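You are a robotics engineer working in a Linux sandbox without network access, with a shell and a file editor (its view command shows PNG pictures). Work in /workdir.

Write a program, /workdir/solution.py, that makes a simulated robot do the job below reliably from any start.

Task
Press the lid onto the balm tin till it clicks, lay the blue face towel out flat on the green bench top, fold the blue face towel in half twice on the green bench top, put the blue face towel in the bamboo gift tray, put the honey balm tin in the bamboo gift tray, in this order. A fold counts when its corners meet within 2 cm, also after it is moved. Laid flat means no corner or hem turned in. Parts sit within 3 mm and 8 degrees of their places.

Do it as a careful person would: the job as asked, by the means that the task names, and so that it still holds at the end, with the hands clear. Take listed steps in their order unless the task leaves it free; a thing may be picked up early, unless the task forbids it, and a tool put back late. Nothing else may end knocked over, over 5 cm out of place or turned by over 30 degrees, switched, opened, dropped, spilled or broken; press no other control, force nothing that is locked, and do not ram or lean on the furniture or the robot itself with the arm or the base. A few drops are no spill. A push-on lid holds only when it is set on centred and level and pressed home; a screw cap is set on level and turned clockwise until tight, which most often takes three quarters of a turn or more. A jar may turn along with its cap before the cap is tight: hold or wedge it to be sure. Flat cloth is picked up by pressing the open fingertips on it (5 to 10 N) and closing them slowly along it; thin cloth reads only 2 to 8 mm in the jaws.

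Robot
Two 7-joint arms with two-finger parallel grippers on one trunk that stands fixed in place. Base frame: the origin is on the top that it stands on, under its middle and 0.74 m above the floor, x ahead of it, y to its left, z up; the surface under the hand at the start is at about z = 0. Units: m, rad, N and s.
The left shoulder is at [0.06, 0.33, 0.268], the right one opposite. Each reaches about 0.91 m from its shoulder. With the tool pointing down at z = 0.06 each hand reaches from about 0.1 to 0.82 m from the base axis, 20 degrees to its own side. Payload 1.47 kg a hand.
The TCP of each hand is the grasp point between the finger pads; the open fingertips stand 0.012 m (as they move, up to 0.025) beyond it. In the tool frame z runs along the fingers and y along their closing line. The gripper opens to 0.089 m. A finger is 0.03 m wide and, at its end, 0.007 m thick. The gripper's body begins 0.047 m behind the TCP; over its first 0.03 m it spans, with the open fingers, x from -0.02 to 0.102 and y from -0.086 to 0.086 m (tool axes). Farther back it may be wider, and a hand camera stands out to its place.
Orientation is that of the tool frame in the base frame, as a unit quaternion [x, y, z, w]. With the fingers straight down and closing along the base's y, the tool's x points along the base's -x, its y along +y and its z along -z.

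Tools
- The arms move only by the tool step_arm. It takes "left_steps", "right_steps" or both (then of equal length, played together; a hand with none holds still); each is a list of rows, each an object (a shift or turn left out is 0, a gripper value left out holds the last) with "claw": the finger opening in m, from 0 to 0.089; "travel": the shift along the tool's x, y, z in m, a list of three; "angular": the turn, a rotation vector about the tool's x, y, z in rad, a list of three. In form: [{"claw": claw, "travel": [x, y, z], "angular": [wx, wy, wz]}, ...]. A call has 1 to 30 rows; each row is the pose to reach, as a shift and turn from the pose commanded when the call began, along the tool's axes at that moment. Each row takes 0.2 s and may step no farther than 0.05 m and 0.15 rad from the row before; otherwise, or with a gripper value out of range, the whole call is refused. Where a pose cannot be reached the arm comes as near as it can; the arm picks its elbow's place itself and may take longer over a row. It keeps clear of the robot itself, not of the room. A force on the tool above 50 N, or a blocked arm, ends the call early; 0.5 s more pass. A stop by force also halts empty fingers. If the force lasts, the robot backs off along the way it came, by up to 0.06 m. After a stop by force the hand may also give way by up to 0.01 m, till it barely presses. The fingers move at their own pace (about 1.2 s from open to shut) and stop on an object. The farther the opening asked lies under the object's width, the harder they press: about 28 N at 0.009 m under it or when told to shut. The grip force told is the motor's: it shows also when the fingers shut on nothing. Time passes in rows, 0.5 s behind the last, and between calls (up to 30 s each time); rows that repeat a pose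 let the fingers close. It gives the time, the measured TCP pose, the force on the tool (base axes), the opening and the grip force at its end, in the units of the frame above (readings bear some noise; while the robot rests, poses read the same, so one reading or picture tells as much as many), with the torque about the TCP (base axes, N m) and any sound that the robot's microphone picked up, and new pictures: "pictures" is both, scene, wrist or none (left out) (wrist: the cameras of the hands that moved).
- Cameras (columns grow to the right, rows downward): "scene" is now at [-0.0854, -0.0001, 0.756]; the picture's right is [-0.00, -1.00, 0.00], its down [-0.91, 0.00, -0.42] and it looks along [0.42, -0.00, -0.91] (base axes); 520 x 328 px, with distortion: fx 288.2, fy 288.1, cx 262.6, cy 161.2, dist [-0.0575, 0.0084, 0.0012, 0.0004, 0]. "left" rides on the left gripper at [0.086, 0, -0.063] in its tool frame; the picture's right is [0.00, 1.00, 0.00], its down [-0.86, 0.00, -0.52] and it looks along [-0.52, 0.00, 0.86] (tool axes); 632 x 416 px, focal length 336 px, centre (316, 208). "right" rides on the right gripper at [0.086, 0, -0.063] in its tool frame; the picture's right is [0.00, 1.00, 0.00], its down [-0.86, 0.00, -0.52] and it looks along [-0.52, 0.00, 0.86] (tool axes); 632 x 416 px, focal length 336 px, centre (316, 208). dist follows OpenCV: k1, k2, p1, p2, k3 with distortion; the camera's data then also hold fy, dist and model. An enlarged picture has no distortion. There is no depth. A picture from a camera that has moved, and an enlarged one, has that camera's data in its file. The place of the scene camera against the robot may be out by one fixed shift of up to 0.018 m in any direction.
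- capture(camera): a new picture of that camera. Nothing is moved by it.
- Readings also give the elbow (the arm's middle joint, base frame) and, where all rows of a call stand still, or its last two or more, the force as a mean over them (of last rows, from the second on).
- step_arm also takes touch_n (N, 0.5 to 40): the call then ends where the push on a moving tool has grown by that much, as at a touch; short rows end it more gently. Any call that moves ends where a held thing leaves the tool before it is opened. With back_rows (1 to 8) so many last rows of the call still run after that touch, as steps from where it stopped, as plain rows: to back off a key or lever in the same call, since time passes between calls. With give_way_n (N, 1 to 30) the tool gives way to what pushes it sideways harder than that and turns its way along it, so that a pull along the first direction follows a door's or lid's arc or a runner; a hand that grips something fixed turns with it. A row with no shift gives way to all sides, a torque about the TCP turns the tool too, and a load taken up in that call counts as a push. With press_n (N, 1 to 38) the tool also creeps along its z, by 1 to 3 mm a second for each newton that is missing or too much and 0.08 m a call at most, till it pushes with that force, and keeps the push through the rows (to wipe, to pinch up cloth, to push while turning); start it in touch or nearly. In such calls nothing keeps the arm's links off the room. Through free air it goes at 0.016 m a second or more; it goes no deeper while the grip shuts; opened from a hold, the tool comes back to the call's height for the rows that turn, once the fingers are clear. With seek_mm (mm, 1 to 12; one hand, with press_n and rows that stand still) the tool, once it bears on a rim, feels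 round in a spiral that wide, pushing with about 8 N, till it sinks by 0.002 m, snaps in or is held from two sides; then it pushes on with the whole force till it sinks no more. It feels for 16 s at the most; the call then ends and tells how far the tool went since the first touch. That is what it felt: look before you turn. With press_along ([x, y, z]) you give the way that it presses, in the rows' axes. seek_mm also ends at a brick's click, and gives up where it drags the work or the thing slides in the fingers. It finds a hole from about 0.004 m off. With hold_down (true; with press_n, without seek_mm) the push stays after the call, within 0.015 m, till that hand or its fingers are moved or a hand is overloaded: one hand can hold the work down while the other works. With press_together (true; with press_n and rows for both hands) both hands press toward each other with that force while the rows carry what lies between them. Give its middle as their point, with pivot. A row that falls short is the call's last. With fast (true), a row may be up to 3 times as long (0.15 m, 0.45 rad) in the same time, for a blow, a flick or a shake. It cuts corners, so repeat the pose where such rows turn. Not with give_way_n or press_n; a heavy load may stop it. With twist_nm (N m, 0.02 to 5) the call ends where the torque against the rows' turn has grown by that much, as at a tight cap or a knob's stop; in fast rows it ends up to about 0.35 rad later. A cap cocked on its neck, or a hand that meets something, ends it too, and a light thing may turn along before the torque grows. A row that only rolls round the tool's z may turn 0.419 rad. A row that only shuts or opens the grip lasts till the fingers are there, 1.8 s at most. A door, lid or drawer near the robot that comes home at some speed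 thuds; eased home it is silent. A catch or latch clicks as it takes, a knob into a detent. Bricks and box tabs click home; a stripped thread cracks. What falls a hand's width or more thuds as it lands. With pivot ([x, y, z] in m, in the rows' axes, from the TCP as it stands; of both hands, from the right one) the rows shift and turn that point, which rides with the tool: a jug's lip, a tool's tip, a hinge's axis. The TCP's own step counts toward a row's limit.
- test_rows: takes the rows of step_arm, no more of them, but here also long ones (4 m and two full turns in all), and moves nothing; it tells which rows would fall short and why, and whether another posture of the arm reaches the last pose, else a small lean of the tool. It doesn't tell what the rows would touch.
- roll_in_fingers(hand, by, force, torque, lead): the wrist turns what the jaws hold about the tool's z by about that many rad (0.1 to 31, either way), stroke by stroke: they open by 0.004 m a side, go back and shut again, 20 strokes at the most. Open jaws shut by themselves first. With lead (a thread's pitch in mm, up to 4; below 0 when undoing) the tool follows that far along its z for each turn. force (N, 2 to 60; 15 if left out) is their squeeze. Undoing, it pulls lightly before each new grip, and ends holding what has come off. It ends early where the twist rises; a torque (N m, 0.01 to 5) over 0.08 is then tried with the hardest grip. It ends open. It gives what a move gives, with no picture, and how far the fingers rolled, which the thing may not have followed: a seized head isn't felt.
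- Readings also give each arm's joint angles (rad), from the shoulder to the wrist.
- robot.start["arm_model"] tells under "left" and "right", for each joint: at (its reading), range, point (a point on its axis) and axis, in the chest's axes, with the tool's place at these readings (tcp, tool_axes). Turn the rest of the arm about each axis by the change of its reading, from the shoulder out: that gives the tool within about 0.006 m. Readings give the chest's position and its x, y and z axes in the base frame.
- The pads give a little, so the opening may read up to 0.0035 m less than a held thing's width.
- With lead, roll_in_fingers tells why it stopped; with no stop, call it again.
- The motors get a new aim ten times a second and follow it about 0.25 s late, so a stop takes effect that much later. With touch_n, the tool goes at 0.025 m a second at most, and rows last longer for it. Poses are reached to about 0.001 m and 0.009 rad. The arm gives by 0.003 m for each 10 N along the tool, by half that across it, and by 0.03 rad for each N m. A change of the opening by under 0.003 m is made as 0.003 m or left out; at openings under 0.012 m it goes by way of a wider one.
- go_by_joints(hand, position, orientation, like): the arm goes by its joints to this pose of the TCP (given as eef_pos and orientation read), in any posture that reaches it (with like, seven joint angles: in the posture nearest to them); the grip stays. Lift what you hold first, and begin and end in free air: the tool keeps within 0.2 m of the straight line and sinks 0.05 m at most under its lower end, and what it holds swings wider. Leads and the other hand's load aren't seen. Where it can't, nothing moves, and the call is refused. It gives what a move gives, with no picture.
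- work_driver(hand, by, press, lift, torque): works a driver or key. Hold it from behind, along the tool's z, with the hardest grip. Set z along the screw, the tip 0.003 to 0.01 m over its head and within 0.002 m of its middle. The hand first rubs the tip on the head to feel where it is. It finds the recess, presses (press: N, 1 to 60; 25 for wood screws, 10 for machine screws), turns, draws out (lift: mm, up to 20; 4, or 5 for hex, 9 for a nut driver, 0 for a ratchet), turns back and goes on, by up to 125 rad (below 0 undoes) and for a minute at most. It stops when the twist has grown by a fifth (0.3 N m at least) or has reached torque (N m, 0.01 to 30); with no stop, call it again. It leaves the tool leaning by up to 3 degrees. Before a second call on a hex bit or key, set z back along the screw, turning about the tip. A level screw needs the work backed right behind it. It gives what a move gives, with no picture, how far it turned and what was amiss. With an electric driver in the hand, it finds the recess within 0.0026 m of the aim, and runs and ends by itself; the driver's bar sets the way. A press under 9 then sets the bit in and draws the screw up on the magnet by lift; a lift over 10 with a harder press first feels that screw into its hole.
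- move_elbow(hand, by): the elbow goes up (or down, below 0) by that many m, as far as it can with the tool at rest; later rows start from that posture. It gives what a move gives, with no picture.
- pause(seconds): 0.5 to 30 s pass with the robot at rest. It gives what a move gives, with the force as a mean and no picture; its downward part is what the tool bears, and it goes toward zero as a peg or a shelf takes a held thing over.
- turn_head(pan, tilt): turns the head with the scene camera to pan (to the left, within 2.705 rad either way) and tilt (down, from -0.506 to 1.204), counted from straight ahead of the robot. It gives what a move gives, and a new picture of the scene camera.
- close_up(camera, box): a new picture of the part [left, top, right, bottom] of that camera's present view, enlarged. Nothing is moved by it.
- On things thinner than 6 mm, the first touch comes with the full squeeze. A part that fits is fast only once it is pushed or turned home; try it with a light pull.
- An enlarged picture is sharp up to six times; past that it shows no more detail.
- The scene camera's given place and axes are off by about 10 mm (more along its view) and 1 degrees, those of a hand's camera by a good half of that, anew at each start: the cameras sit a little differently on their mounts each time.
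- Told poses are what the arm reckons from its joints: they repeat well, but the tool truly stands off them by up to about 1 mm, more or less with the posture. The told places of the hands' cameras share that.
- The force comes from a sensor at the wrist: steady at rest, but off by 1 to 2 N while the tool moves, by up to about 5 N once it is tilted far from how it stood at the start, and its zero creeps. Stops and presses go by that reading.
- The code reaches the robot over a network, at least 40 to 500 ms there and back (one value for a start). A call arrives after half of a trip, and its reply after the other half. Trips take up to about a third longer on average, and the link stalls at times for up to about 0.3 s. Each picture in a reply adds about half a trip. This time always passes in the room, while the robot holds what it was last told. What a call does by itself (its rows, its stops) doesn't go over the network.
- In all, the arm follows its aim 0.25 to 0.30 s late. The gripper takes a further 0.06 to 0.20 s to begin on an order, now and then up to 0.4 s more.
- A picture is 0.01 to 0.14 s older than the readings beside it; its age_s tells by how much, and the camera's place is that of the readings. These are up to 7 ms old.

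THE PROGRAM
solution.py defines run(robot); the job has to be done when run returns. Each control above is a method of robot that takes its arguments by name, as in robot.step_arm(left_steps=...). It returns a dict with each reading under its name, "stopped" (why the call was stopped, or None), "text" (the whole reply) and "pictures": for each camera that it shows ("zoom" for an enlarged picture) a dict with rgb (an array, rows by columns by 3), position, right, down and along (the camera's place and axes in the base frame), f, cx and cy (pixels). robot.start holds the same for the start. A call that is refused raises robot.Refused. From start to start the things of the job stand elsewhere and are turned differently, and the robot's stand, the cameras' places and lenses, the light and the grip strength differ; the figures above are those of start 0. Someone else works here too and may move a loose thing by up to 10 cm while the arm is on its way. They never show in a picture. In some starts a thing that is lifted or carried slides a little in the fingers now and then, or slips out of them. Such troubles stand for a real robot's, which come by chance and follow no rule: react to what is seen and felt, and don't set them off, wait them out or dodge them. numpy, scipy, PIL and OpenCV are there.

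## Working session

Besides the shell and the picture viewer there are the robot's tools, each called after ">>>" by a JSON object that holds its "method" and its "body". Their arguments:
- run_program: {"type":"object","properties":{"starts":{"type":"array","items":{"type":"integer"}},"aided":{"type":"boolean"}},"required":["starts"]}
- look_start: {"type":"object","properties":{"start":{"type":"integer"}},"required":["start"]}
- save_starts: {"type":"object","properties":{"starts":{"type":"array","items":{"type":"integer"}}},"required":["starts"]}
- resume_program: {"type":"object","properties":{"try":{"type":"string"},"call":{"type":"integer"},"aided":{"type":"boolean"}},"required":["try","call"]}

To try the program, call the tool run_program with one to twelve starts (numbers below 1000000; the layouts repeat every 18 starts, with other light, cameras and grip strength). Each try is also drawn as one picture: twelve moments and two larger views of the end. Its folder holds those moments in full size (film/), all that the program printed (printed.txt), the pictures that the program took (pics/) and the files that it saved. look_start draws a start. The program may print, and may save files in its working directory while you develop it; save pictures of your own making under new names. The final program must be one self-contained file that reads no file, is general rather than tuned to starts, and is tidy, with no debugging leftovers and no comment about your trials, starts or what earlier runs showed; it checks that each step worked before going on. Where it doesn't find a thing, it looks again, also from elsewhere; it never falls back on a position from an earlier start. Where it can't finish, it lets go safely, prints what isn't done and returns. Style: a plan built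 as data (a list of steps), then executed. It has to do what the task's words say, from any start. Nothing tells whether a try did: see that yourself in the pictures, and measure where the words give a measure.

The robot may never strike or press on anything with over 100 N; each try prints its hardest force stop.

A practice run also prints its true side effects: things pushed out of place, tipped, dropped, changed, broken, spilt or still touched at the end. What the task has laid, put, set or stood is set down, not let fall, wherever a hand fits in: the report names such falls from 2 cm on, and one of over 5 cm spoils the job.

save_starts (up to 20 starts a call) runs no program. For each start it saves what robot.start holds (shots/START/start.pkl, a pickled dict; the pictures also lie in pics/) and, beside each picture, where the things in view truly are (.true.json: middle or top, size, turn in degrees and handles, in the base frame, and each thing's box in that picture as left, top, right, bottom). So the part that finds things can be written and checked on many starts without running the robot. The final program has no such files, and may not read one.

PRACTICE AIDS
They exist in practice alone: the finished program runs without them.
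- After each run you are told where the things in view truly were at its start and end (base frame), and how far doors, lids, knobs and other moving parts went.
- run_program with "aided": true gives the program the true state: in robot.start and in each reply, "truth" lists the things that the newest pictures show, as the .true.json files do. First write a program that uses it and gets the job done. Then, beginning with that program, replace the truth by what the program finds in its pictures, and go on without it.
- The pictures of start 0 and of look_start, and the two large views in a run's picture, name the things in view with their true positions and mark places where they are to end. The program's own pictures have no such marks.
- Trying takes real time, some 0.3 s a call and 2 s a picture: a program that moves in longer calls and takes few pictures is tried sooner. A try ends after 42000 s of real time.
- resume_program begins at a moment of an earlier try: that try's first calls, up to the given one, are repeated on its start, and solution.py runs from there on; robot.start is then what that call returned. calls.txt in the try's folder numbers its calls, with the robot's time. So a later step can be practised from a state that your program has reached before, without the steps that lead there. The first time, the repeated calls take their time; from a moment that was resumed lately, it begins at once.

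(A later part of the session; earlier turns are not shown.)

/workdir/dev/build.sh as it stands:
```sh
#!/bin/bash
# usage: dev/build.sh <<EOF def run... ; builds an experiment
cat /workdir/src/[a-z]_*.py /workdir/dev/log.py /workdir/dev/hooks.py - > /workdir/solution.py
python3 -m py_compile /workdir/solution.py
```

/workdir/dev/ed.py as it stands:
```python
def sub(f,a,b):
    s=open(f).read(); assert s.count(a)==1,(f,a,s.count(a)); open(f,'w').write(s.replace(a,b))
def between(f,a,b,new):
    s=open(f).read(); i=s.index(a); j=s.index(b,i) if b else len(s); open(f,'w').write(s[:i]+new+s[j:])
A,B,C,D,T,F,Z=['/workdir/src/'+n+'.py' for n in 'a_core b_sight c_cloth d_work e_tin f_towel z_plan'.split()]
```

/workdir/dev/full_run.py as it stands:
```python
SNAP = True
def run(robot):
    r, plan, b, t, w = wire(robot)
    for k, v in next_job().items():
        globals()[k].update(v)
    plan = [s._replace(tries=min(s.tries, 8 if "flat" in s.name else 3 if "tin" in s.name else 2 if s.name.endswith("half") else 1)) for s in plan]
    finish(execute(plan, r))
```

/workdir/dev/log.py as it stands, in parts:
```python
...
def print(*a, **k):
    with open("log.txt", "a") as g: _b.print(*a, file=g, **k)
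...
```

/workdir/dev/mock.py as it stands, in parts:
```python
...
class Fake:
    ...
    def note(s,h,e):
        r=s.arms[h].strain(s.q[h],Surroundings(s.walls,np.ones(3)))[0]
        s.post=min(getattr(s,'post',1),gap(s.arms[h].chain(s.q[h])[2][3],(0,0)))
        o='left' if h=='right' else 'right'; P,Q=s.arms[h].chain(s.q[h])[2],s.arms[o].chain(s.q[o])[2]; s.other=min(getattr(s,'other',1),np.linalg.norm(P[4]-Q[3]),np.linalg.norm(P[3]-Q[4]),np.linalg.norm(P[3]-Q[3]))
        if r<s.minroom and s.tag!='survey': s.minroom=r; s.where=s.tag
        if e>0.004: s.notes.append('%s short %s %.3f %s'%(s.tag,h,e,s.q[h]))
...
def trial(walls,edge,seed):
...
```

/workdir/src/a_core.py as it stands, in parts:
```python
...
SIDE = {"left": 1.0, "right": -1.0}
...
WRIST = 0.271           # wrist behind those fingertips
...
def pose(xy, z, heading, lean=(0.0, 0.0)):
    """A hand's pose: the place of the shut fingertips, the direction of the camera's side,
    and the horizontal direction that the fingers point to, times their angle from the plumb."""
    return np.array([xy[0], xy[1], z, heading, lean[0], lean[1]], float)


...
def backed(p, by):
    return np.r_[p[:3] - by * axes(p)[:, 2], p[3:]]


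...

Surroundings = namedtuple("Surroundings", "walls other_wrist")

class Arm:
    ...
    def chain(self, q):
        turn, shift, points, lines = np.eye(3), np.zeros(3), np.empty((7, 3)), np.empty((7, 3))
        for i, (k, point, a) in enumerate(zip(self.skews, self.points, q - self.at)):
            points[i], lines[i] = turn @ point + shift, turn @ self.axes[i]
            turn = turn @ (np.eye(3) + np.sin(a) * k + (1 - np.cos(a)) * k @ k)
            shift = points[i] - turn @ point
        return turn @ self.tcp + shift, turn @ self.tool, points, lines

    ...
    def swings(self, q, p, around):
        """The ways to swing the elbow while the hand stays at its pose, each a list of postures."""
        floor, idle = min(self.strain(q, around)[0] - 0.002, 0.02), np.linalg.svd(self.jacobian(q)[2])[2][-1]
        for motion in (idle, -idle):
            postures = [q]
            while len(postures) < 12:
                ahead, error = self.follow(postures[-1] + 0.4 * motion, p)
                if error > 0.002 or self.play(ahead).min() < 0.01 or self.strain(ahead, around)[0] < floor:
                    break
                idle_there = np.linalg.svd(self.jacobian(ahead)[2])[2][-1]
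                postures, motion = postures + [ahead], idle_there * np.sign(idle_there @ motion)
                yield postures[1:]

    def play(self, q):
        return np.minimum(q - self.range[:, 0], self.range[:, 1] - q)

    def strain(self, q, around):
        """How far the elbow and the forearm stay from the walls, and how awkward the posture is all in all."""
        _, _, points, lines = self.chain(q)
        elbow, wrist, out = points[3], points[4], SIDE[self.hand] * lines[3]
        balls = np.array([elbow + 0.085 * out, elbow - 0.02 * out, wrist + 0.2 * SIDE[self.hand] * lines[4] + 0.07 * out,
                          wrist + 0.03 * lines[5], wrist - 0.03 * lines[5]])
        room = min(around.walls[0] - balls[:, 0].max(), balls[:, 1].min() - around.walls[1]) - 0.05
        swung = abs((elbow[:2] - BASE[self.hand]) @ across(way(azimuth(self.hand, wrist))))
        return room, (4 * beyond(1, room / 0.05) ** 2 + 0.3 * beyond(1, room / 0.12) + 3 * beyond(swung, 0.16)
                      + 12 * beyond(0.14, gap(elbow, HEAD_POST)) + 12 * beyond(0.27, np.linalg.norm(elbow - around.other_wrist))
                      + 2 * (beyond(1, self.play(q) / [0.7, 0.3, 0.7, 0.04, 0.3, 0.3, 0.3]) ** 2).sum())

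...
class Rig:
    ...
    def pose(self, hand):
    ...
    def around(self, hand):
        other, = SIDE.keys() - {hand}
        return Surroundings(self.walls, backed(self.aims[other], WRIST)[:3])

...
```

```bash
cd /workdir && tail -22 dev/mock.py | cut -c1-260; grep -n "s.other=" dev/mock.py | cut -c1-330
```

```text
        ns['find_cloth']=lambda *a:C_(corner(z-[0.2,0.03],-np.pi/2+rng.uniform(-0.6,0.6),1.0))
        do('tips%d %s'%(k,tip.place),lambda:w.lay_by_tips(C_(tip),False))
    for k in range(2):
        do('look',lambda:look(mid))
        if k==0: l,r=(z-[0.27,0.1],z-[0.06,0.46]) if seed%2 else (z-[0.05,0.0],z-[0.25,0.35])
        else: l,r=z,z-[0,0.41]
        a=angle(l-r); s=1 if k else rng.choice([-1,1])
        cs={'left':corner(l,a+np.pi-s*np.pi/4),'right':corner(r,a+s*np.pi/4)}
        def hem(): w.take_hem(cs,w.held_at(0.2,0.3,0.37,{})); w.lay(TOWEL_LENGTH-0.02,TOWEL_WIDTH,z[0]-0.02)
        do('hem%d'%k,hem)
    fl=z+rng.uniform(-0.012,0.012,2); turn=rng.uniform(-0.04,0.04)
    do('look',lambda:look(mid)); w.corners=rect(fl,0.295,0.41,turn); do('fold1',w.fold_once)
    do('look',lambda:look(mid+[0.07,0])); w.corners=rect(fl,0.147,0.415,turn); do('fold2',w.fold_twice)
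    do('look',lambda:look(mid+[0.07,0.1])); do('park',b.park)
    return f
if __name__=='__main__':
    for walls,edge in (((0.693,-0.49),0.24),((0.643,-0.49),0.23),((0.643,-0.54),0.21),((0.693,-0.59),0.11),((0.593,-0.69),0.055),((0.693,-0.79),-0.07)):
        R=[]
        for seed in range(int(sys.argv[1]),int(sys.argv[2])):
            t=time.process_time(); f=trial(walls,edge,seed); R.append((f.minroom,f.post,f.other,f.calls,f.gbj,f.held_gbj,time.process_time()-t))
            if f.notes or f.minroom<0.02: print('  ',walls,seed,'room %.3f'%f.minroom,f.where,len(f.notes),f.notes[:2])
        R=np.array(R); print(walls,'min room %.3f post %.3f other %.3f'%tuple(R[:,:3].min(0)),'mean room,post,calls,gbj,held,cpu',R.mean(0))
34:        o='left' if h=='right' else 'right'; P,Q=s.arms[h].chain(s.q[h])[2],s.arms[o].chain(s.q[o])[2]; s.other=min(getattr(s,'other',1),np.linalg.norm(P[4]-Q[3]),np.linalg.norm(P[3]-Q[4]),np.linalg.norm(P[3]-Q[3]))
```

```bash
cd /workdir && cat > dev/t_m.py <<'EOF'
import sys; sys.path.insert(0,'dev')
import mock; from mock import *
old=Fake.note
def note(s,h,e):
    before=getattr(s,'other',1); old(s,h,e)
    if s.other<before and s.other<0.2: print(s.tag,h,'%.3f'%s.other,{k:(s.arms[k].chain(s.q[k])[2][3],s.arms[k].chain(s.q[k])[0]) for k in SIDE})
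Fake.note=note
for seed in (0,1,2,3,4,5): print(seed); trial((0.693,-0.79),-0.07,seed)
EOF
python3 dev/t_m.py | cut -c1-220 | awk 'NR<60'; for r in runs/048_* runs/045_*; do python3 - $r <<'EOF'
import sys,json,numpy as np
S=[json.loads(l) for l in open(sys.argv[1]+'/state.jsonl')]
d=[(round(np.linalg.norm(np.subtract(s['state']['left_elbow'],s['state']['right_elbow'])),2),s['n']) for s in S]
print(sys.argv[1][9:],min(d),end='; ')
EOF
done
```

```text
0
1
2
3
4
5
hem0 right 0.165 {'left': (array([0.24, 0.14, 0.42]), array([ 0.33, -0.26,  0.12])), 'right': (array([ 0.25, -0.29,  0.5 ]), array([ 0.52, -0.59,  0.12]))}
hem0 right 0.112 {'left': (array([0.24, 0.14, 0.42]), array([ 0.33, -0.26,  0.12])), 'right': (array([ 0.27, -0.25,  0.46]), array([ 0.52, -0.59,  0.12]))}
hem0 right 0.054 {'left': (array([0.24, 0.14, 0.42]), array([ 0.33, -0.26,  0.12])), 'right': (array([ 0.3 , -0.23,  0.42]), array([ 0.52, -0.59,  0.12]))}
hem0 right 0.024 {'left': (array([0.24, 0.14, 0.42]), array([ 0.33, -0.26,  0.12])), 'right': (array([ 0.32, -0.21,  0.36]), array([ 0.52, -0.59,  0.12]))}
start110 (np.float64(0.42), 70); start111 (np.float64(0.26), 232); start112 (np.float64(0.38), 107); start113 (np.float64(0.4), 36); start114 (np.float64(0.36), 196); start116 (np.float64(0.38), 283); start117 (np.float64(0.36), 142); start118 (np.float64(0.35), 121); start120 (np.float64(0.33), 31); start122 (np.float64(0.49), 32); start123 (np.float64(0.36), 69); start125 (np.float64(0.4), 114); start100 (np.float64(0.33), 93); start101 (np.float64(0.45), 48); start103 (np.float64(0.4), 160); start105 (np.float64(0.33), 68); start106 (np.float64(0.38), 32); start107 (np.float64(0.42), 134); start90 (np.float64(0.39), 29); start91 (np.float64(0.43), 29); start93 (np.float64(0.35), 28); start95 (np.float64(0.39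), 33); start96 (np.float64(0.37), 8); start98 (np.float64(0.44), 275); 
```

```bash
cd /workdir && python3 - <<'EOF'
exec(open('dev/ed.py').read())
sub(A,'Surroundings = namedtuple("Surroundings", "walls other_wrist")','Surroundings = namedtuple("Surroundings", "walls wrist_now wrist_later")     # the wrist is the other arm\'s')
sub(A,'''                if error > 0.002 or self.play(ahead).min() < 0.01 or self.strain(ahead, around)[0] < floor:
                    break
''','''                apart, before = (np.linalg.norm(self.chain(posture)[2][3] - around.wrist_now) for posture in (ahead, q))
                if error > 0.002 or self.play(ahead).min() < 0.01 or self.strain(ahead, around)[0] < floor or apart < min(0.23, before):
                    break
''')
sub(A,"elbow - around.other_wrist","elbow - around.wrist_later")
sub(A,"Surroundings(self.walls, backed(self.aims[other], WRIST)[:3])","Surroundings(self.walls, backed(self.pose(other), WRIST)[:3], backed(self.aims[other], WRIST)[:3])")
sub('dev/mock.py',"Surroundings(s.walls,np.ones(3))","Surroundings(s.walls,np.ones(3),np.ones(3))")
EOF
(python3 dev/mock.py 4 8 > /tmp/m1.txt 2>&1 & python3 dev/mock.py 8 12 > /tmp/m2.txt 2>&1; wait); cat /tmp/m1.txt /tmp/m2.txt | cut -c1-220; nproc
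```

```text
(0.693, -0.49) min room 0.037 post 0.080 other 0.229 mean room,post,calls,gbj,held,cpu [ 0.05  0.1   0.28 93.75 30.25 10.    7.52]
(0.643, -0.49) min room 0.046 post 0.075 other 0.252 mean room,post,calls,gbj,held,cpu [ 0.07  0.11  0.29 93.   16.75  5.25  6.63]
(0.643, -0.54) min room 0.042 post 0.089 other 0.278 mean room,post,calls,gbj,held,cpu [ 0.04  0.12  0.34 91.5  22.5   3.25  5.94]
(0.693, -0.59) min room 0.053 post 0.120 other 0.302 mean room,post,calls,gbj,held,cpu [ 0.06  0.13  0.33 90.   12.75  1.    4.18]
(0.593, -0.69) min room 0.049 post 0.097 other 0.190 mean room,post,calls,gbj,held,cpu [ 0.06  0.11  0.23 94.   21.25  4.5   5.45]
(0.693, -0.79) min room 0.063 post 0.115 other 0.237 mean room,post,calls,gbj,held,cpu [ 0.06  0.12  0.26 94.75 28.75 11.    5.49]
(0.693, -0.49) min room 0.042 post 0.080 other 0.220 mean room,post,calls,gbj,held,cpu [ 0.05  0.09  0.26 95.5  30.75 11.5   7.35]
   (0.643, -0.49) 8 room 0.019 park 0 []
(0.643, -0.49) min room 0.019 post 0.054 other 0.301 mean room,post,calls,gbj,held,cpu [ 0.04  0.1   0.32 94.75 23.25  5.5   6.32]
(0.643, -0.54) min room 0.027 post 0.078 other 0.315 mean room,post,calls,gbj,held,cpu [ 0.04  0.12  0.35 92.75 20.75  4.5   5.55]
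(0.693, -0.59) min room 0.052 post 0.130 other 0.288 mean room,post,calls,gbj,held,cpu [ 0.06  0.13  0.3  90.25 16.    1.    4.57]
(0.593, -0.69) min room 0.050 post 0.084 other 0.245 mean room,post,calls,gbj,held,cpu [ 0.06  0.1   0.26 95.25 21.75  6.    5.26]
(0.693, -0.79) min room 0.053 post 0.104 other 0.256 mean room,post,calls,gbj,held,cpu [ 0.06  0.12  0.28 93.25 35.   14.25  5.62]
2
```

```bash
cd /workdir && dev/build.sh < dev/full_run.py && yes 'dict()' | head -12 > dev/queue.txt; rm -rf src_061; cp -r src src_061
```

```text
(no output)
```

>>> {"method": "run_program", "body": {"starts": [134,152,126,127,129,133,137,139,142,132,138,140], "aided": true}}

```text
start 134: the program ran to its end; ended at 620 s after 331 calls; force stops 0; side effects: none; picture: runs/061_start134/film.png
truly, at the start (base frame, m): balm tin lid middle [-0.006, 0.209, 0.006], turned 130.0 degrees; blue face towel middle [0.296, -0.32, 0.021], its own corners [[0.267, -0.212, 0.003], [0.364, -0.243, 0.003], [0.333, -0.261, 0.011], [0.166, -0.358, 0.014]], 26% lying open; bamboo gift tray inside top [0.373, 0.223, 0.005], turned -2.0 degrees; honey balm tin middle [0.194, 0.184, 0.022], turned -73.0 degrees; bamboo gift tray middle [0.373, 0.223, 0.014], turned -2.0 degrees; balm board middle [0.157, 0.2, 0.005], turned -90.0 degrees
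truly, at the end (base frame, m): balm tin lid middle [0.373, 0.342, 0.027], turned -14.0 degrees; blue face towel middle [0.366, 0.197, 0.017], its own corners [[0.438, 0.299, 0.012], [0.44, 0.293, 0.008], [0.434, 0.288, 0.027], [0.435, 0.298, 0.018]], 26% lying open; green bench top top [0.215, -0.095, 0.0], turned -90.0 degrees; bamboo gift tray inside top [0.373, 0.223, 0.005], turned -2.0 degrees; honey balm tin middle [0.373, 0.342, 0.018], turned 63.0 degrees; bamboo gift tray middle [0.373, 0.223, 0.014], turned -2.0 degrees; balm board middle [0.157, 0.2, 0.005], turned -90.0 degrees
undone 0 spread 12/21 alarms [(166, 'stopped in row 4 (left hand): the held thing left the tool; the commanded pose is now the ', []), (187, 'stopped in row 4 (left hand): the held thing left the tool; the commanded pose is now the ', [])] real 1800

start 152: the program ran to its end; ended at 521 s after 245 calls; force stops 0; side effects: none; picture: runs/061_start152/film.png
truly, at the start (base frame, m): balm tin lid middle [-0.006, 0.209, 0.006], turned 130.0 degrees; blue face towel middle [0.296, -0.32, 0.021], its own corners [[0.267, -0.212, 0.003], [0.364, -0.243, 0.003], [0.333, -0.261, 0.011], [0.166, -0.358, 0.014]], 26% lying open; green bench top top [0.215, -0.095, 0.0], turned -90.0 degrees; bamboo gift tray inside top [0.373, 0.223, 0.005], turned -2.0 degrees; honey balm tin middle [0.194, 0.184, 0.022], turned -73.0 degrees; bamboo gift tray middle [0.373, 0.223, 0.014], turned -2.0 degrees; balm board middle [0.157, 0.2, 0.005], turned -90.0 degrees
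truly, at the end (base frame, m): balm tin lid middle [0.201, 0.062, 0.022], turned 144.0 degrees; blue face towel middle [0.452, -0.348, 0.011], its own corners [[0.461, -0.097, 0.015], [0.377, -0.311, 0.003], [0.503, -0.437, 0.03], [0.272, -0.392, 0.003]], 45% lying open; green bench top top [0.215, -0.095, 0.0], turned -90.0 degrees; bamboo gift tray inside top [0.373, 0.223, 0.005], turned -2.0 degrees; honey balm tin middle [0.201, 0.062, 0.013], turned -146.0 degrees; bamboo gift tray middle [0.373, 0.223, 0.014], turned -2.0 degrees; balm board middle [0.157, 0.2, 0.005], turned -90.0 degrees
undone 6 spread 350/351 alarms [(129, 'stopped in row 4 (left hand): the held thing left the tool; the commanded pose is now the ', []), (146, 'stopped in row 4 (left hand): the held thing left the tool; the commanded pose is now the ', []), (163, 'stopped in row 4 (left hand): the held thing left the tool; the commanded pose is now the ', [])] real 1463

start 126: the program ran to its end; ended at 398 s after 201 calls; force stops 0; side effects: none; picture: runs/061_start126/film.png
truly, at the start (base frame, m): balm tin lid middle [0.208, 0.346, 0.013], turned -105.0 degrees; blue face towel middle [0.337, -0.326, 0.02], its own corners [[0.337, -0.219, 0.017], [0.42, -0.267, 0.003], [0.398, -0.281, 0.028], [0.184, -0.374, 0.004]], 27% lying open; green bench top top [0.314, 0.005, 0.0], turned -90.0 degrees; bamboo gift tray inside top [0.465, 0.284, 0.005], turned -8.0 degrees; honey balm tin middle [0.287, 0.231, 0.022], turned 96.0 degrees; bamboo gift tray middle [0.465, 0.284, 0.014], turned -8.0 degrees; balm board middle [0.257, 0.3, 0.005], turned -90.0 degrees
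truly, at the end (base frame, m): balm tin lid middle [0.486, 0.402, 0.027], turned -55.0 degrees; blue face towel middle [0.465, 0.261, 0.02], its own corners [[0.54, 0.317, 0.008], [0.543, 0.354, 0.008], [0.54, 0.347, 0.022], [0.539, 0.345, 0.036]], 25% lying open; green bench top top [0.314, 0.005, 0.0], turned -90.0 degrees; bamboo gift tray inside top [0.465, 0.284, 0.005], turned -8.0 degrees; honey balm tin middle [0.486, 0.402, 0.018], turned -134.0 degrees; balm board middle [0.256, 0.312, 0.005], turned -90.0 degrees; bamboo gift tray middle [0.465, 0.284, 0.014], turned -8.0 degrees
undone 0 spread 37/40 alarms [] real 856

start 127: the program ran to its end; ended at 499 s after 255 calls; force stops 0; side effects: none; picture: runs/061_start127/film.png
truly, at the start (base frame, m): balm tin lid middle [0.097, 0.176, 0.006], turned -11.0 degrees; blue face towel middle [0.435, -0.24, 0.02], its own corners [[0.42, -0.137, 0.019], [0.509, -0.172, 0.003], [0.487, -0.183, 0.029], [0.297, -0.32, 0.003]], 26% lying open; green bench top top [0.314, 0.005, 0.0], turned -90.0 degrees; bamboo gift tray inside top [0.475, 0.335, 0.005], turned -9.0 degrees; honey balm tin middle [0.286, 0.235, 0.022], turned 45.0 degrees; balm board middle [0.257, 0.3, 0.005], turned -90.0 degrees; bamboo gift tray middle [0.475, 0.335, 0.014], turned -9.0 degrees
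truly, at the end (base frame, m): balm tin lid middle [0.31, 0.459, 0.022], turned 76.0 degrees; blue face towel middle [0.51, -0.128, 0.006], its own corners [[0.588, 0.077, 0.006], [0.582, 0.077, 0.013], [0.576, -0.337, 0.019], [0.573, -0.339, 0.01]], 51% lying open; green bench top top [0.314, 0.005, 0.0], turned -90.0 degrees; bamboo gift tray inside top [0.475, 0.335, 0.005], turned -9.0 degrees; honey balm tin middle [0.31, 0.459, 0.013], turned 104.0 degrees; bamboo gift tray middle [0.475, 0.335, 0.014], turned -9.0 degrees; balm board middle [0.257, 0.3, 0.005], turned -90.0 degrees
undone 4 spread 416/416 alarms [] real 1213

start 129: the program ran to its end; ended at 716 s after 358 calls; force stops 0; side effects: none; picture: runs/061_start129/film.png
truly, at the start (base frame, m): balm tin lid middle [0.151, 0.538, 0.006], turned -61.0 degrees; blue face towel middle [0.414, -0.185, 0.02], its own corners [[0.368, -0.078, 0.007], [0.47, -0.101, 0.003], [0.469, -0.121, 0.003], [0.298, -0.256, 0.003]], 28% lying open; green bench top top [0.314, 0.105, 0.0], turned -90.0 degrees; bamboo gift tray inside top [0.464, 0.383, 0.005], turned 6.0 degrees; honey balm tin middle [0.227, 0.342, 0.022], turned -132.0 degrees; balm board middle [0.257, 0.4, 0.005], turned -90.0 degrees
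truly, at the end (base frame, m): blue face towel middle [0.529, -0.103, 0.015], its own corners [[0.465, -0.29, 0.005], [0.405, -0.216, 0.003], [0.512, 0.077, 0.01], [0.544, 0.087, 0.045]], 37% lying open; green bench top top [0.314, 0.105, 0.0], turned -90.0 degrees; bamboo gift tray inside top [0.464, 0.383, 0.005], turned 6.0 degrees; balm board middle [0.257, 0.4, 0.005], turned -90.0 degrees; bamboo gift tray middle [0.464, 0.383, 0.014], turned 6.0 degrees
undone 6 spread 385/387 alarms [(136, 'stopped in row 4 (right hand): the arm was blocked (forearm on something outside); the com', ['the right forearm leant on something, up to 67 N']), (204, 'stopped in row 3 (right hand): the held thing left the tool; the commanded pose is now the', [])] real 2138

start 133: the program ran to its end; ended at 567 s after 233 calls; force stops 0; side effects: none; picture: runs/061_start133/film.png
truly, at the start (base frame, m): balm tin lid middle [0.168, 0.187, 0.006], turned -87.0 degrees; blue face towel middle [0.432, -0.245, 0.022], its own corners [[0.398, -0.141, 0.003], [0.491, -0.169, 0.003], [0.466, -0.198, 0.025], [0.316, -0.304, 0.003]], 26% lying open; green bench top top [0.314, 0.005, 0.0], turned -90.0 degrees; bamboo gift tray inside top [0.445, 0.305, 0.005], turned -2.0 degrees; honey balm tin middle [0.224, 0.378, 0.022], turned 24.0 degrees; balm board middle [0.257, 0.3, 0.005], turned -90.0 degrees; bamboo gift tray middle [0.445, 0.305, 0.014], turned -2.0 degrees
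truly, at the end (base frame, m): balm tin lid middle [0.279, 0.528, 0.022], turned 8.0 degrees; blue face towel middle [0.447, -0.144, 0.003], its own corners [[0.592, 0.063, 0.009], [0.297, 0.06, 0.004], [0.321, -0.355, 0.003], [0.601, -0.345, 0.004]], 97% lying open; green bench top top [0.314, 0.005, 0.0], turned -90.0 degrees; bamboo gift tray inside top [0.445, 0.305, 0.005], turned -2.0 degrees; honey balm tin middle [0.279, 0.528, 0.013], turned 92.0 degrees; bamboo gift tray middle [0.445, 0.305, 0.014], turned -2.0 degrees; balm board middle [0.257, 0.3, 0.005], turned -90.0 degrees
undone 6 spread 506/506 alarms [(134, 'stopped in row 4 (left hand): the held thing left the tool; the commanded pose is now the ', []), (151, 'stopped in row 4 (left hand): the held thing left the tool; the commanded pose is now the ', [])] real 1700

start 137: the program ran to its end; ended at 86 s after 48 calls; force stops 0; side effects: none; picture: runs/061_start137/film.png
truly, at the start (base frame, m): balm tin lid middle [0.2, 0.346, 0.012], turned -168.0 degrees; blue face towel middle [0.423, -0.347, 0.021], its own corners [[0.429, -0.239, 0.017], [0.511, -0.291, 0.003], [0.494, -0.311, 0.015], [0.277, -0.379, 0.003]], 26% lying open; green bench top top [0.314, 0.005, 0.0], turned -90.0 degrees; bamboo gift tray inside top [0.476, 0.315, 0.005], turned -9.0 degrees; honey balm tin middle [0.252, 0.222, 0.022], turned -105.0 degrees; bamboo gift tray middle [0.476, 0.315, 0.014], turned -9.0 degrees; balm board middle [0.257, 0.3, 0.005], turned -90.0 degrees
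truly, at the end (base frame, m): balm tin lid middle [0.165, 0.306, 0.006], turned -162.0 degrees; blue face towel middle [0.423, -0.347, 0.021], its own corners [[0.429, -0.239, 0.017], [0.511, -0.291, 0.003], [0.494, -0.311, 0.015], [0.277, -0.379, 0.003]], 26% lying open; green bench top top [0.314, 0.005, 0.0], turned -90.0 degrees; bamboo gift tray inside top [0.476, 0.315, 0.005], turned -9.0 degrees; honey balm tin middle [0.315, 0.452, 0.013], turned -91.0 degrees; balm board middle [0.257, 0.3, 0.005], turned -90.0 degrees; bamboo gift tray middle [0.476, 0.315, 0.014], turned -9.0 degrees
undone 9 spread 250/250 alarms [] real 76

start 139: the program ran to its end; ended at 412 s after 203 calls; force stops 0; side effects: none; picture: runs/061_start139/film.png
truly, at the start (base frame, m): balm tin lid middle [0.139, 0.221, 0.006], turned -169.0 degrees; blue face towel middle [0.412, -0.351, 0.021], its own corners [[0.415, -0.245, 0.018], [0.496, -0.298, 0.003], [0.472, -0.309, 0.01], [0.261, -0.392, 0.003]], 26% lying open; green bench top top [0.314, -0.095, 0.0], turned -90.0 degrees; bamboo gift tray inside top [0.448, 0.195, 0.005], turned 0.0 degrees; honey balm tin middle [0.226, 0.119, 0.022], turned 172.0 degrees; bamboo gift tray middle [0.448, 0.195, 0.014], turned 0.0 degrees; balm board middle [0.257, 0.2, 0.005], turned -90.0 degrees
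truly, at the end (base frame, m): balm tin lid middle [0.451, 0.317, 0.027], turned 114.0 degrees; blue face towel middle [0.449, 0.17, 0.018], its own corners [[0.514, 0.272, 0.008], [0.515, 0.243, 0.008], [0.512, 0.266, 0.035], [0.51, 0.273, 0.014]], 25% lying open; green bench top top [0.314, -0.095, 0.0], turned -90.0 degrees; bamboo gift tray inside top [0.448, 0.195, 0.005], turned 0.0 degrees; honey balm tin middle [0.451, 0.317, 0.018], turned 159.0 degrees; bamboo gift tray middle [0.448, 0.195, 0.014], turned 0.0 degrees; balm board middle [0.257, 0.2, 0.005], turned -90.0 degrees
undone 0 spread 30/36 alarms [] real 956

start 142: the program ran to its end; ended at 431 s after 217 calls; force stops 0; side effects: none; picture: runs/061_start142/film.png
truly, at the start (base frame, m): balm tin lid middle [0.216, 0.497, 0.011], turned 144.0 degrees; blue face towel middle [0.455, -0.187, 0.02], its own corners [[0.449, -0.077, 0.008], [0.534, -0.125, 0.003], [0.518, -0.144, 0.022], [0.303, -0.235, 0.004]], 26% lying open; green bench top top [0.314, 0.105, 0.0], turned -90.0 degrees; bamboo gift tray inside top [0.473, 0.421, 0.005], turned -9.0 degrees; honey balm tin middle [0.29, 0.346, 0.022], turned -84.0 degrees
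truly, at the end (base frame, m): balm tin lid middle [0.493, 0.542, 0.027], turned 175.0 degrees; blue face towel middle [0.467, 0.395, 0.019], its own corners [[0.54, 0.468, 0.008], [0.537, 0.485, 0.008], [0.543, 0.485, 0.022], [0.544, 0.483, 0.036]], 25% lying open; green bench top top [0.314, 0.105, 0.0], turned -90.0 degrees; bamboo gift tray inside top [0.473, 0.421, 0.005], turned -9.0 degrees; honey balm tin middle [0.493, 0.542, 0.018], turned 74.0 degrees; bamboo gift tray middle [0.473, 0.421, 0.014], turned -9.0 degrees; balm board middle [0.257, 0.4, 0.005], turned -90.0 degrees
undone 0 spread 17/32 alarms [] real 1027

start 132: the program ran to its end; ended at 475 s after 232 calls; force stops 0; side effects: none; picture: runs/061_start132/film.png
truly, at the start (base frame, m): balm tin lid middle [0.065, 0.177, 0.006], turned -65.0 degrees; blue face towel middle [0.399, -0.428, 0.021], its own corners [[0.403, -0.318, 0.02], [0.484, -0.372, 0.003], [0.468, -0.394, 0.016], [0.244, -0.464, 0.003]], 27% lying open; green bench top top [0.314, -0.195, 0.0], turned -90.0 degrees; bamboo gift tray inside top [0.475, 0.096, 0.005], turned -4.0 degrees; honey balm tin middle [0.29, -0.011, 0.021], turned -138.0 degrees; bamboo gift tray middle [0.475, 0.096, 0.014], turned -4.0 degrees; balm board middle [0.241, 0.071, 0.005], turned -78.0 degrees
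truly, at the end (base frame, m): balm tin lid middle [0.481, 0.212, 0.027], turned -94.0 degrees; blue face towel middle [0.473, 0.063, 0.018], its own corners [[0.539, 0.141, 0.008], [0.539, 0.166, 0.008], [0.538, 0.164, 0.015], [0.539, 0.163, 0.027]], 26% lying open; green bench top top [0.314, -0.195, 0.0], turned -90.0 degrees; bamboo gift tray inside top [0.475, 0.096, 0.005], turned -4.0 degrees; honey balm tin middle [0.481, 0.212, 0.018], turned -163.0 degrees
undone 0 spread 25/29 alarms [] real 1065

start 138: the program ran to its end; ended at 403 s after 203 calls; force stops 0; side effects: none; picture: runs/061_start138/film.png
truly, at the start (base frame, m): balm tin lid middle [0.12, 0.561, 0.006], turned 43.0 degrees; blue face towel middle [0.375, -0.255, 0.02], its own corners [[0.374, -0.146, 0.01], [0.455, -0.2, 0.003], [0.439, -0.216, 0.016], [0.223, -0.299, 0.004]], 27% lying open; green bench top top [0.265, 0.105, 0.0], turned -90.0 degrees; bamboo gift tray inside top [0.427, 0.402, 0.005], turned -7.0 degrees; honey balm tin middle [0.205, 0.326, 0.022], turned 46.0 degrees; balm board middle [0.207, 0.4, 0.005], turned -90.0 degrees
truly, at the end (base frame, m): balm tin lid middle [0.442, 0.514, 0.027], turned -9.0 degrees; blue face towel middle [0.421, 0.371, 0.02], its own corners [[0.481, 0.427, 0.008], [0.486, 0.465, 0.008], [0.489, 0.463, 0.013], [0.494, 0.452, 0.035]], 24% lying open; green bench top top [0.265, 0.105, 0.0], turned -90.0 degrees; bamboo gift tray inside top [0.427, 0.402, 0.005], turned -7.0 degrees; honey balm tin middle [0.442, 0.514, 0.018], turned 77.0 degrees; bamboo gift tray middle [0.427, 0.402, 0.014], turned -7.0 degrees; balm board middle [0.207, 0.4, 0.005], turned -90.0 degrees
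undone 0 spread 38/39 alarms [(115, 'stopped in row 4 (right hand): the held thing left the tool; the commanded pose is now the', [])] real 965

start 140: the program ran to its end; ended at 457 s after 226 calls; force stops 0; side effects: none; picture: runs/061_start140/film.png
truly, at the start (base frame, m): balm tin lid middle [0.228, 0.438, 0.013], turned 104.0 degrees; blue face towel middle [0.334, -0.19, 0.02], its own corners [[0.341, -0.083, 0.013], [0.421, -0.135, 0.003], [0.396, -0.147, 0.009], [0.185, -0.214, 0.004]], 26% lying open; green bench top top [0.265, 0.055, 0.0], turned -90.0 degrees; bamboo gift tray inside top [0.401, 0.386, 0.005], turned -2.0 degrees; honey balm tin middle [0.24, 0.268, 0.022], turned 95.0 degrees; bamboo gift tray middle [0.401, 0.386, 0.014], turned -2.0 degrees; balm board middle [0.207, 0.35, 0.005], turned -90.0 degrees
truly, at the end (base frame, m): balm tin lid middle [0.407, 0.495, 0.027], turned 146.0 degrees; blue face towel middle [0.403, 0.357, 0.019], its own corners [[0.47, 0.456, 0.011], [0.469, 0.425, 0.008], [0.466, 0.448, 0.041], [0.466, 0.456, 0.017]], 24% lying open; green bench top top [0.265, 0.055, 0.0], turned -90.0 degrees; bamboo gift tray inside top [0.401, 0.386, 0.005], turned -2.0 degrees; honey balm tin middle [0.407, 0.495, 0.018], turned -103.0 degrees; bamboo gift tray middle [0.401, 0.386, 0.014], turned -2.0 degrees; balm board middle [0.207, 0.35, 0.005], turned -90.0 degrees
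undone 0 spread 31/40 alarms [] real 1110
```

```bash
cd /workdir; ls runs | tail -20; wc -l src/*; cat dev/steps.sh; cat dev/packs.py; cat dev/folds.py
```

```text
053_start120
054_start120
055_start120
056_start120
057_start120
058_start120
059_start120
060_start120
061_start126
061_start127
061_start129
061_start132
061_start133
061_start134
061_start137
061_start138
061_start139
061_start140
061_start142
061_start152
  374 src/a_core.py
  196 src/b_sight.py
  103 src/c_cloth.py
  118 src/d_work.py
  241 src/e_tin.py
  383 src/f_towel.py
   66 src/z_plan.py
 1481 total
#!/bin/bash
# steps.sh runs... : one line of steps and troubles per run
for r in "$@"; do echo "== $r $(grep -h ^JOB $r/log.txt)"; grep -h "^[a-z]\|trouble\|lies_in\|\] step_arm\|go_by\|move_elbow" $r/log.txt | sed -E 's/.*lies_in ([0-9]) (True|False).*spread (.*)/[\1\2 \3]/; s/lay the towel out flat/L/; s/fold the towel in half again/F2/; s/fold the towel in half/F1/; s/put the towel in the tray/P/; s/find the bench.*//; s/.*go_by_joints.*/gbj/; s/  trouble: /!/; s/stand the tin on the bench/stand/; s/set the lid on the tin/cover/; s/press the lid till it clicks/press/; s/set the tin out.*/aside/; s/put the tin in the tray/PT/; s/take the hands clear/clear/' | cut -c1-150 | tr '\n' ' '; echo; done
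import sys,re,os,numpy as np
np.set_printoptions(precision=0,suppress=True,linewidth=220)
for run in sys.argv[1:]:
    f=run+'/log.txt'
    if not os.path.exists(f): continue
    order=None; stage=''; last=None
    for l in open(f):
        if not l.startswith((' ','[')): stage=l.strip()
        m=re.search(r'\| l \[(.*?)\].*?w=([\d.]+) g=([\d.]+)',l)
        if m: P=np.array([float(x) for x in m[1].split()])*1000; w=float(m[2])*1000; g=float(m[3])
        if 'lies_in' in l: verdict='True' in l
        m=re.match(r'\s+OWN (\w+) (\[\[.*\]\])',l)
        if not m: continue
        tag,o=m[1],np.array(eval(m[2]))*1000
        if tag=='lies1' and verdict:
            c=o.mean(0); order=np.argsort([-(np.arctan2(p[1]-c[1],p[0]-c[0])) for p in o])
        if order is None: continue
        A,B,C,D=o[order]
        f3=lambda R:' '.join('%s(%3.0f %3.0f %2.0f)'%(n,*(p-R)) for n,p in zip('BADC',(B,A,D,C)))
        if tag=='lies4': last=f3(np.r_[B[:2],0]); B0=B
        if stage=='put the towel in the tray':
            if tag=='pinched': print(run[5:],'before  ',last); print('     pinched w%4.1f g%2.0f'%(w,g),f3(P[:3]),'in %.0f'%(B0[1]-P[1]))
            if tag=='releasing': print('     release w%4.1f g%2.0f'%(w,g),f3(P[:3])); R=P
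            if tag=='packed': print('     packed           ',f3(np.r_[B[:2],0]),'B past fingers %.0f'%(B[1]-R[1]))
import sys,re,os,numpy as np
np.set_printoptions(precision=0,suppress=True,linewidth=220)
# A = near left, B = far left, C = far right, D = near right, as the towel last lay flat
for run in sys.argv[1:]:
    f=run+'/log.txt' if os.path.exists(run+'/log.txt') else run+'/printed.txt'
    order=None; stage=''; print('==',run)
    fmt=lambda v:'(%3.0f %3.0f z%2.0f)'%tuple(v)
    for l in open(f):
        if not l.startswith((' ','[')): stage=l.strip()
        m=re.match(r'\s+OWN (\w+) (\[\[.*\]\])',l)
        if 'pinched' in l and '|' in l: ws=re.findall(r'w=([\d.]+) g=([\d.]+)',l)
        if 'lies_in' in l or 'packed' in l and l.startswith('['): verdict='True' in l; sides=re.findall(r'sides \[(.*?)\] stray ([\d.]+)',l)
        if not m: continue
        tag,o=m[1],np.array(eval(m[2]))*1000
        if tag=='lies1' and verdict:
            c=o.mean(0); order=np.argsort([-(np.arctan2(p[1]-c[1],p[0]-c[0])) for p in o])
        if order is None: continue
        A,B,C,D=o[order]; rel=lambda p,q:np.r_[(p-q)[:2],p[2]]
        if tag=='lies2' and stage=='fold the towel in half': print('  fold1',verdict,ws,'A-B',fmt(rel(A,B)),'D-C',fmt(rel(D,C)),'B',B[:2],'C',C[:2],sides)
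        if tag=='lies4' and stage.endswith('again') or tag in('packed','end') and stage.startswith(('put','take')):
            d=o[:,None,:2]-o[None,:,:2]
            print('  %-6s'%tag,verdict,ws,'A',fmt(rel(A,B)),'D',fmt(rel(D,B)),'C',fmt(rel(C,B)),'Bz %.0f'%B[2],'max %.0f'%np.linalg.norm(d,axis=-1).max(),sides if tag=='lies4' else '')
```

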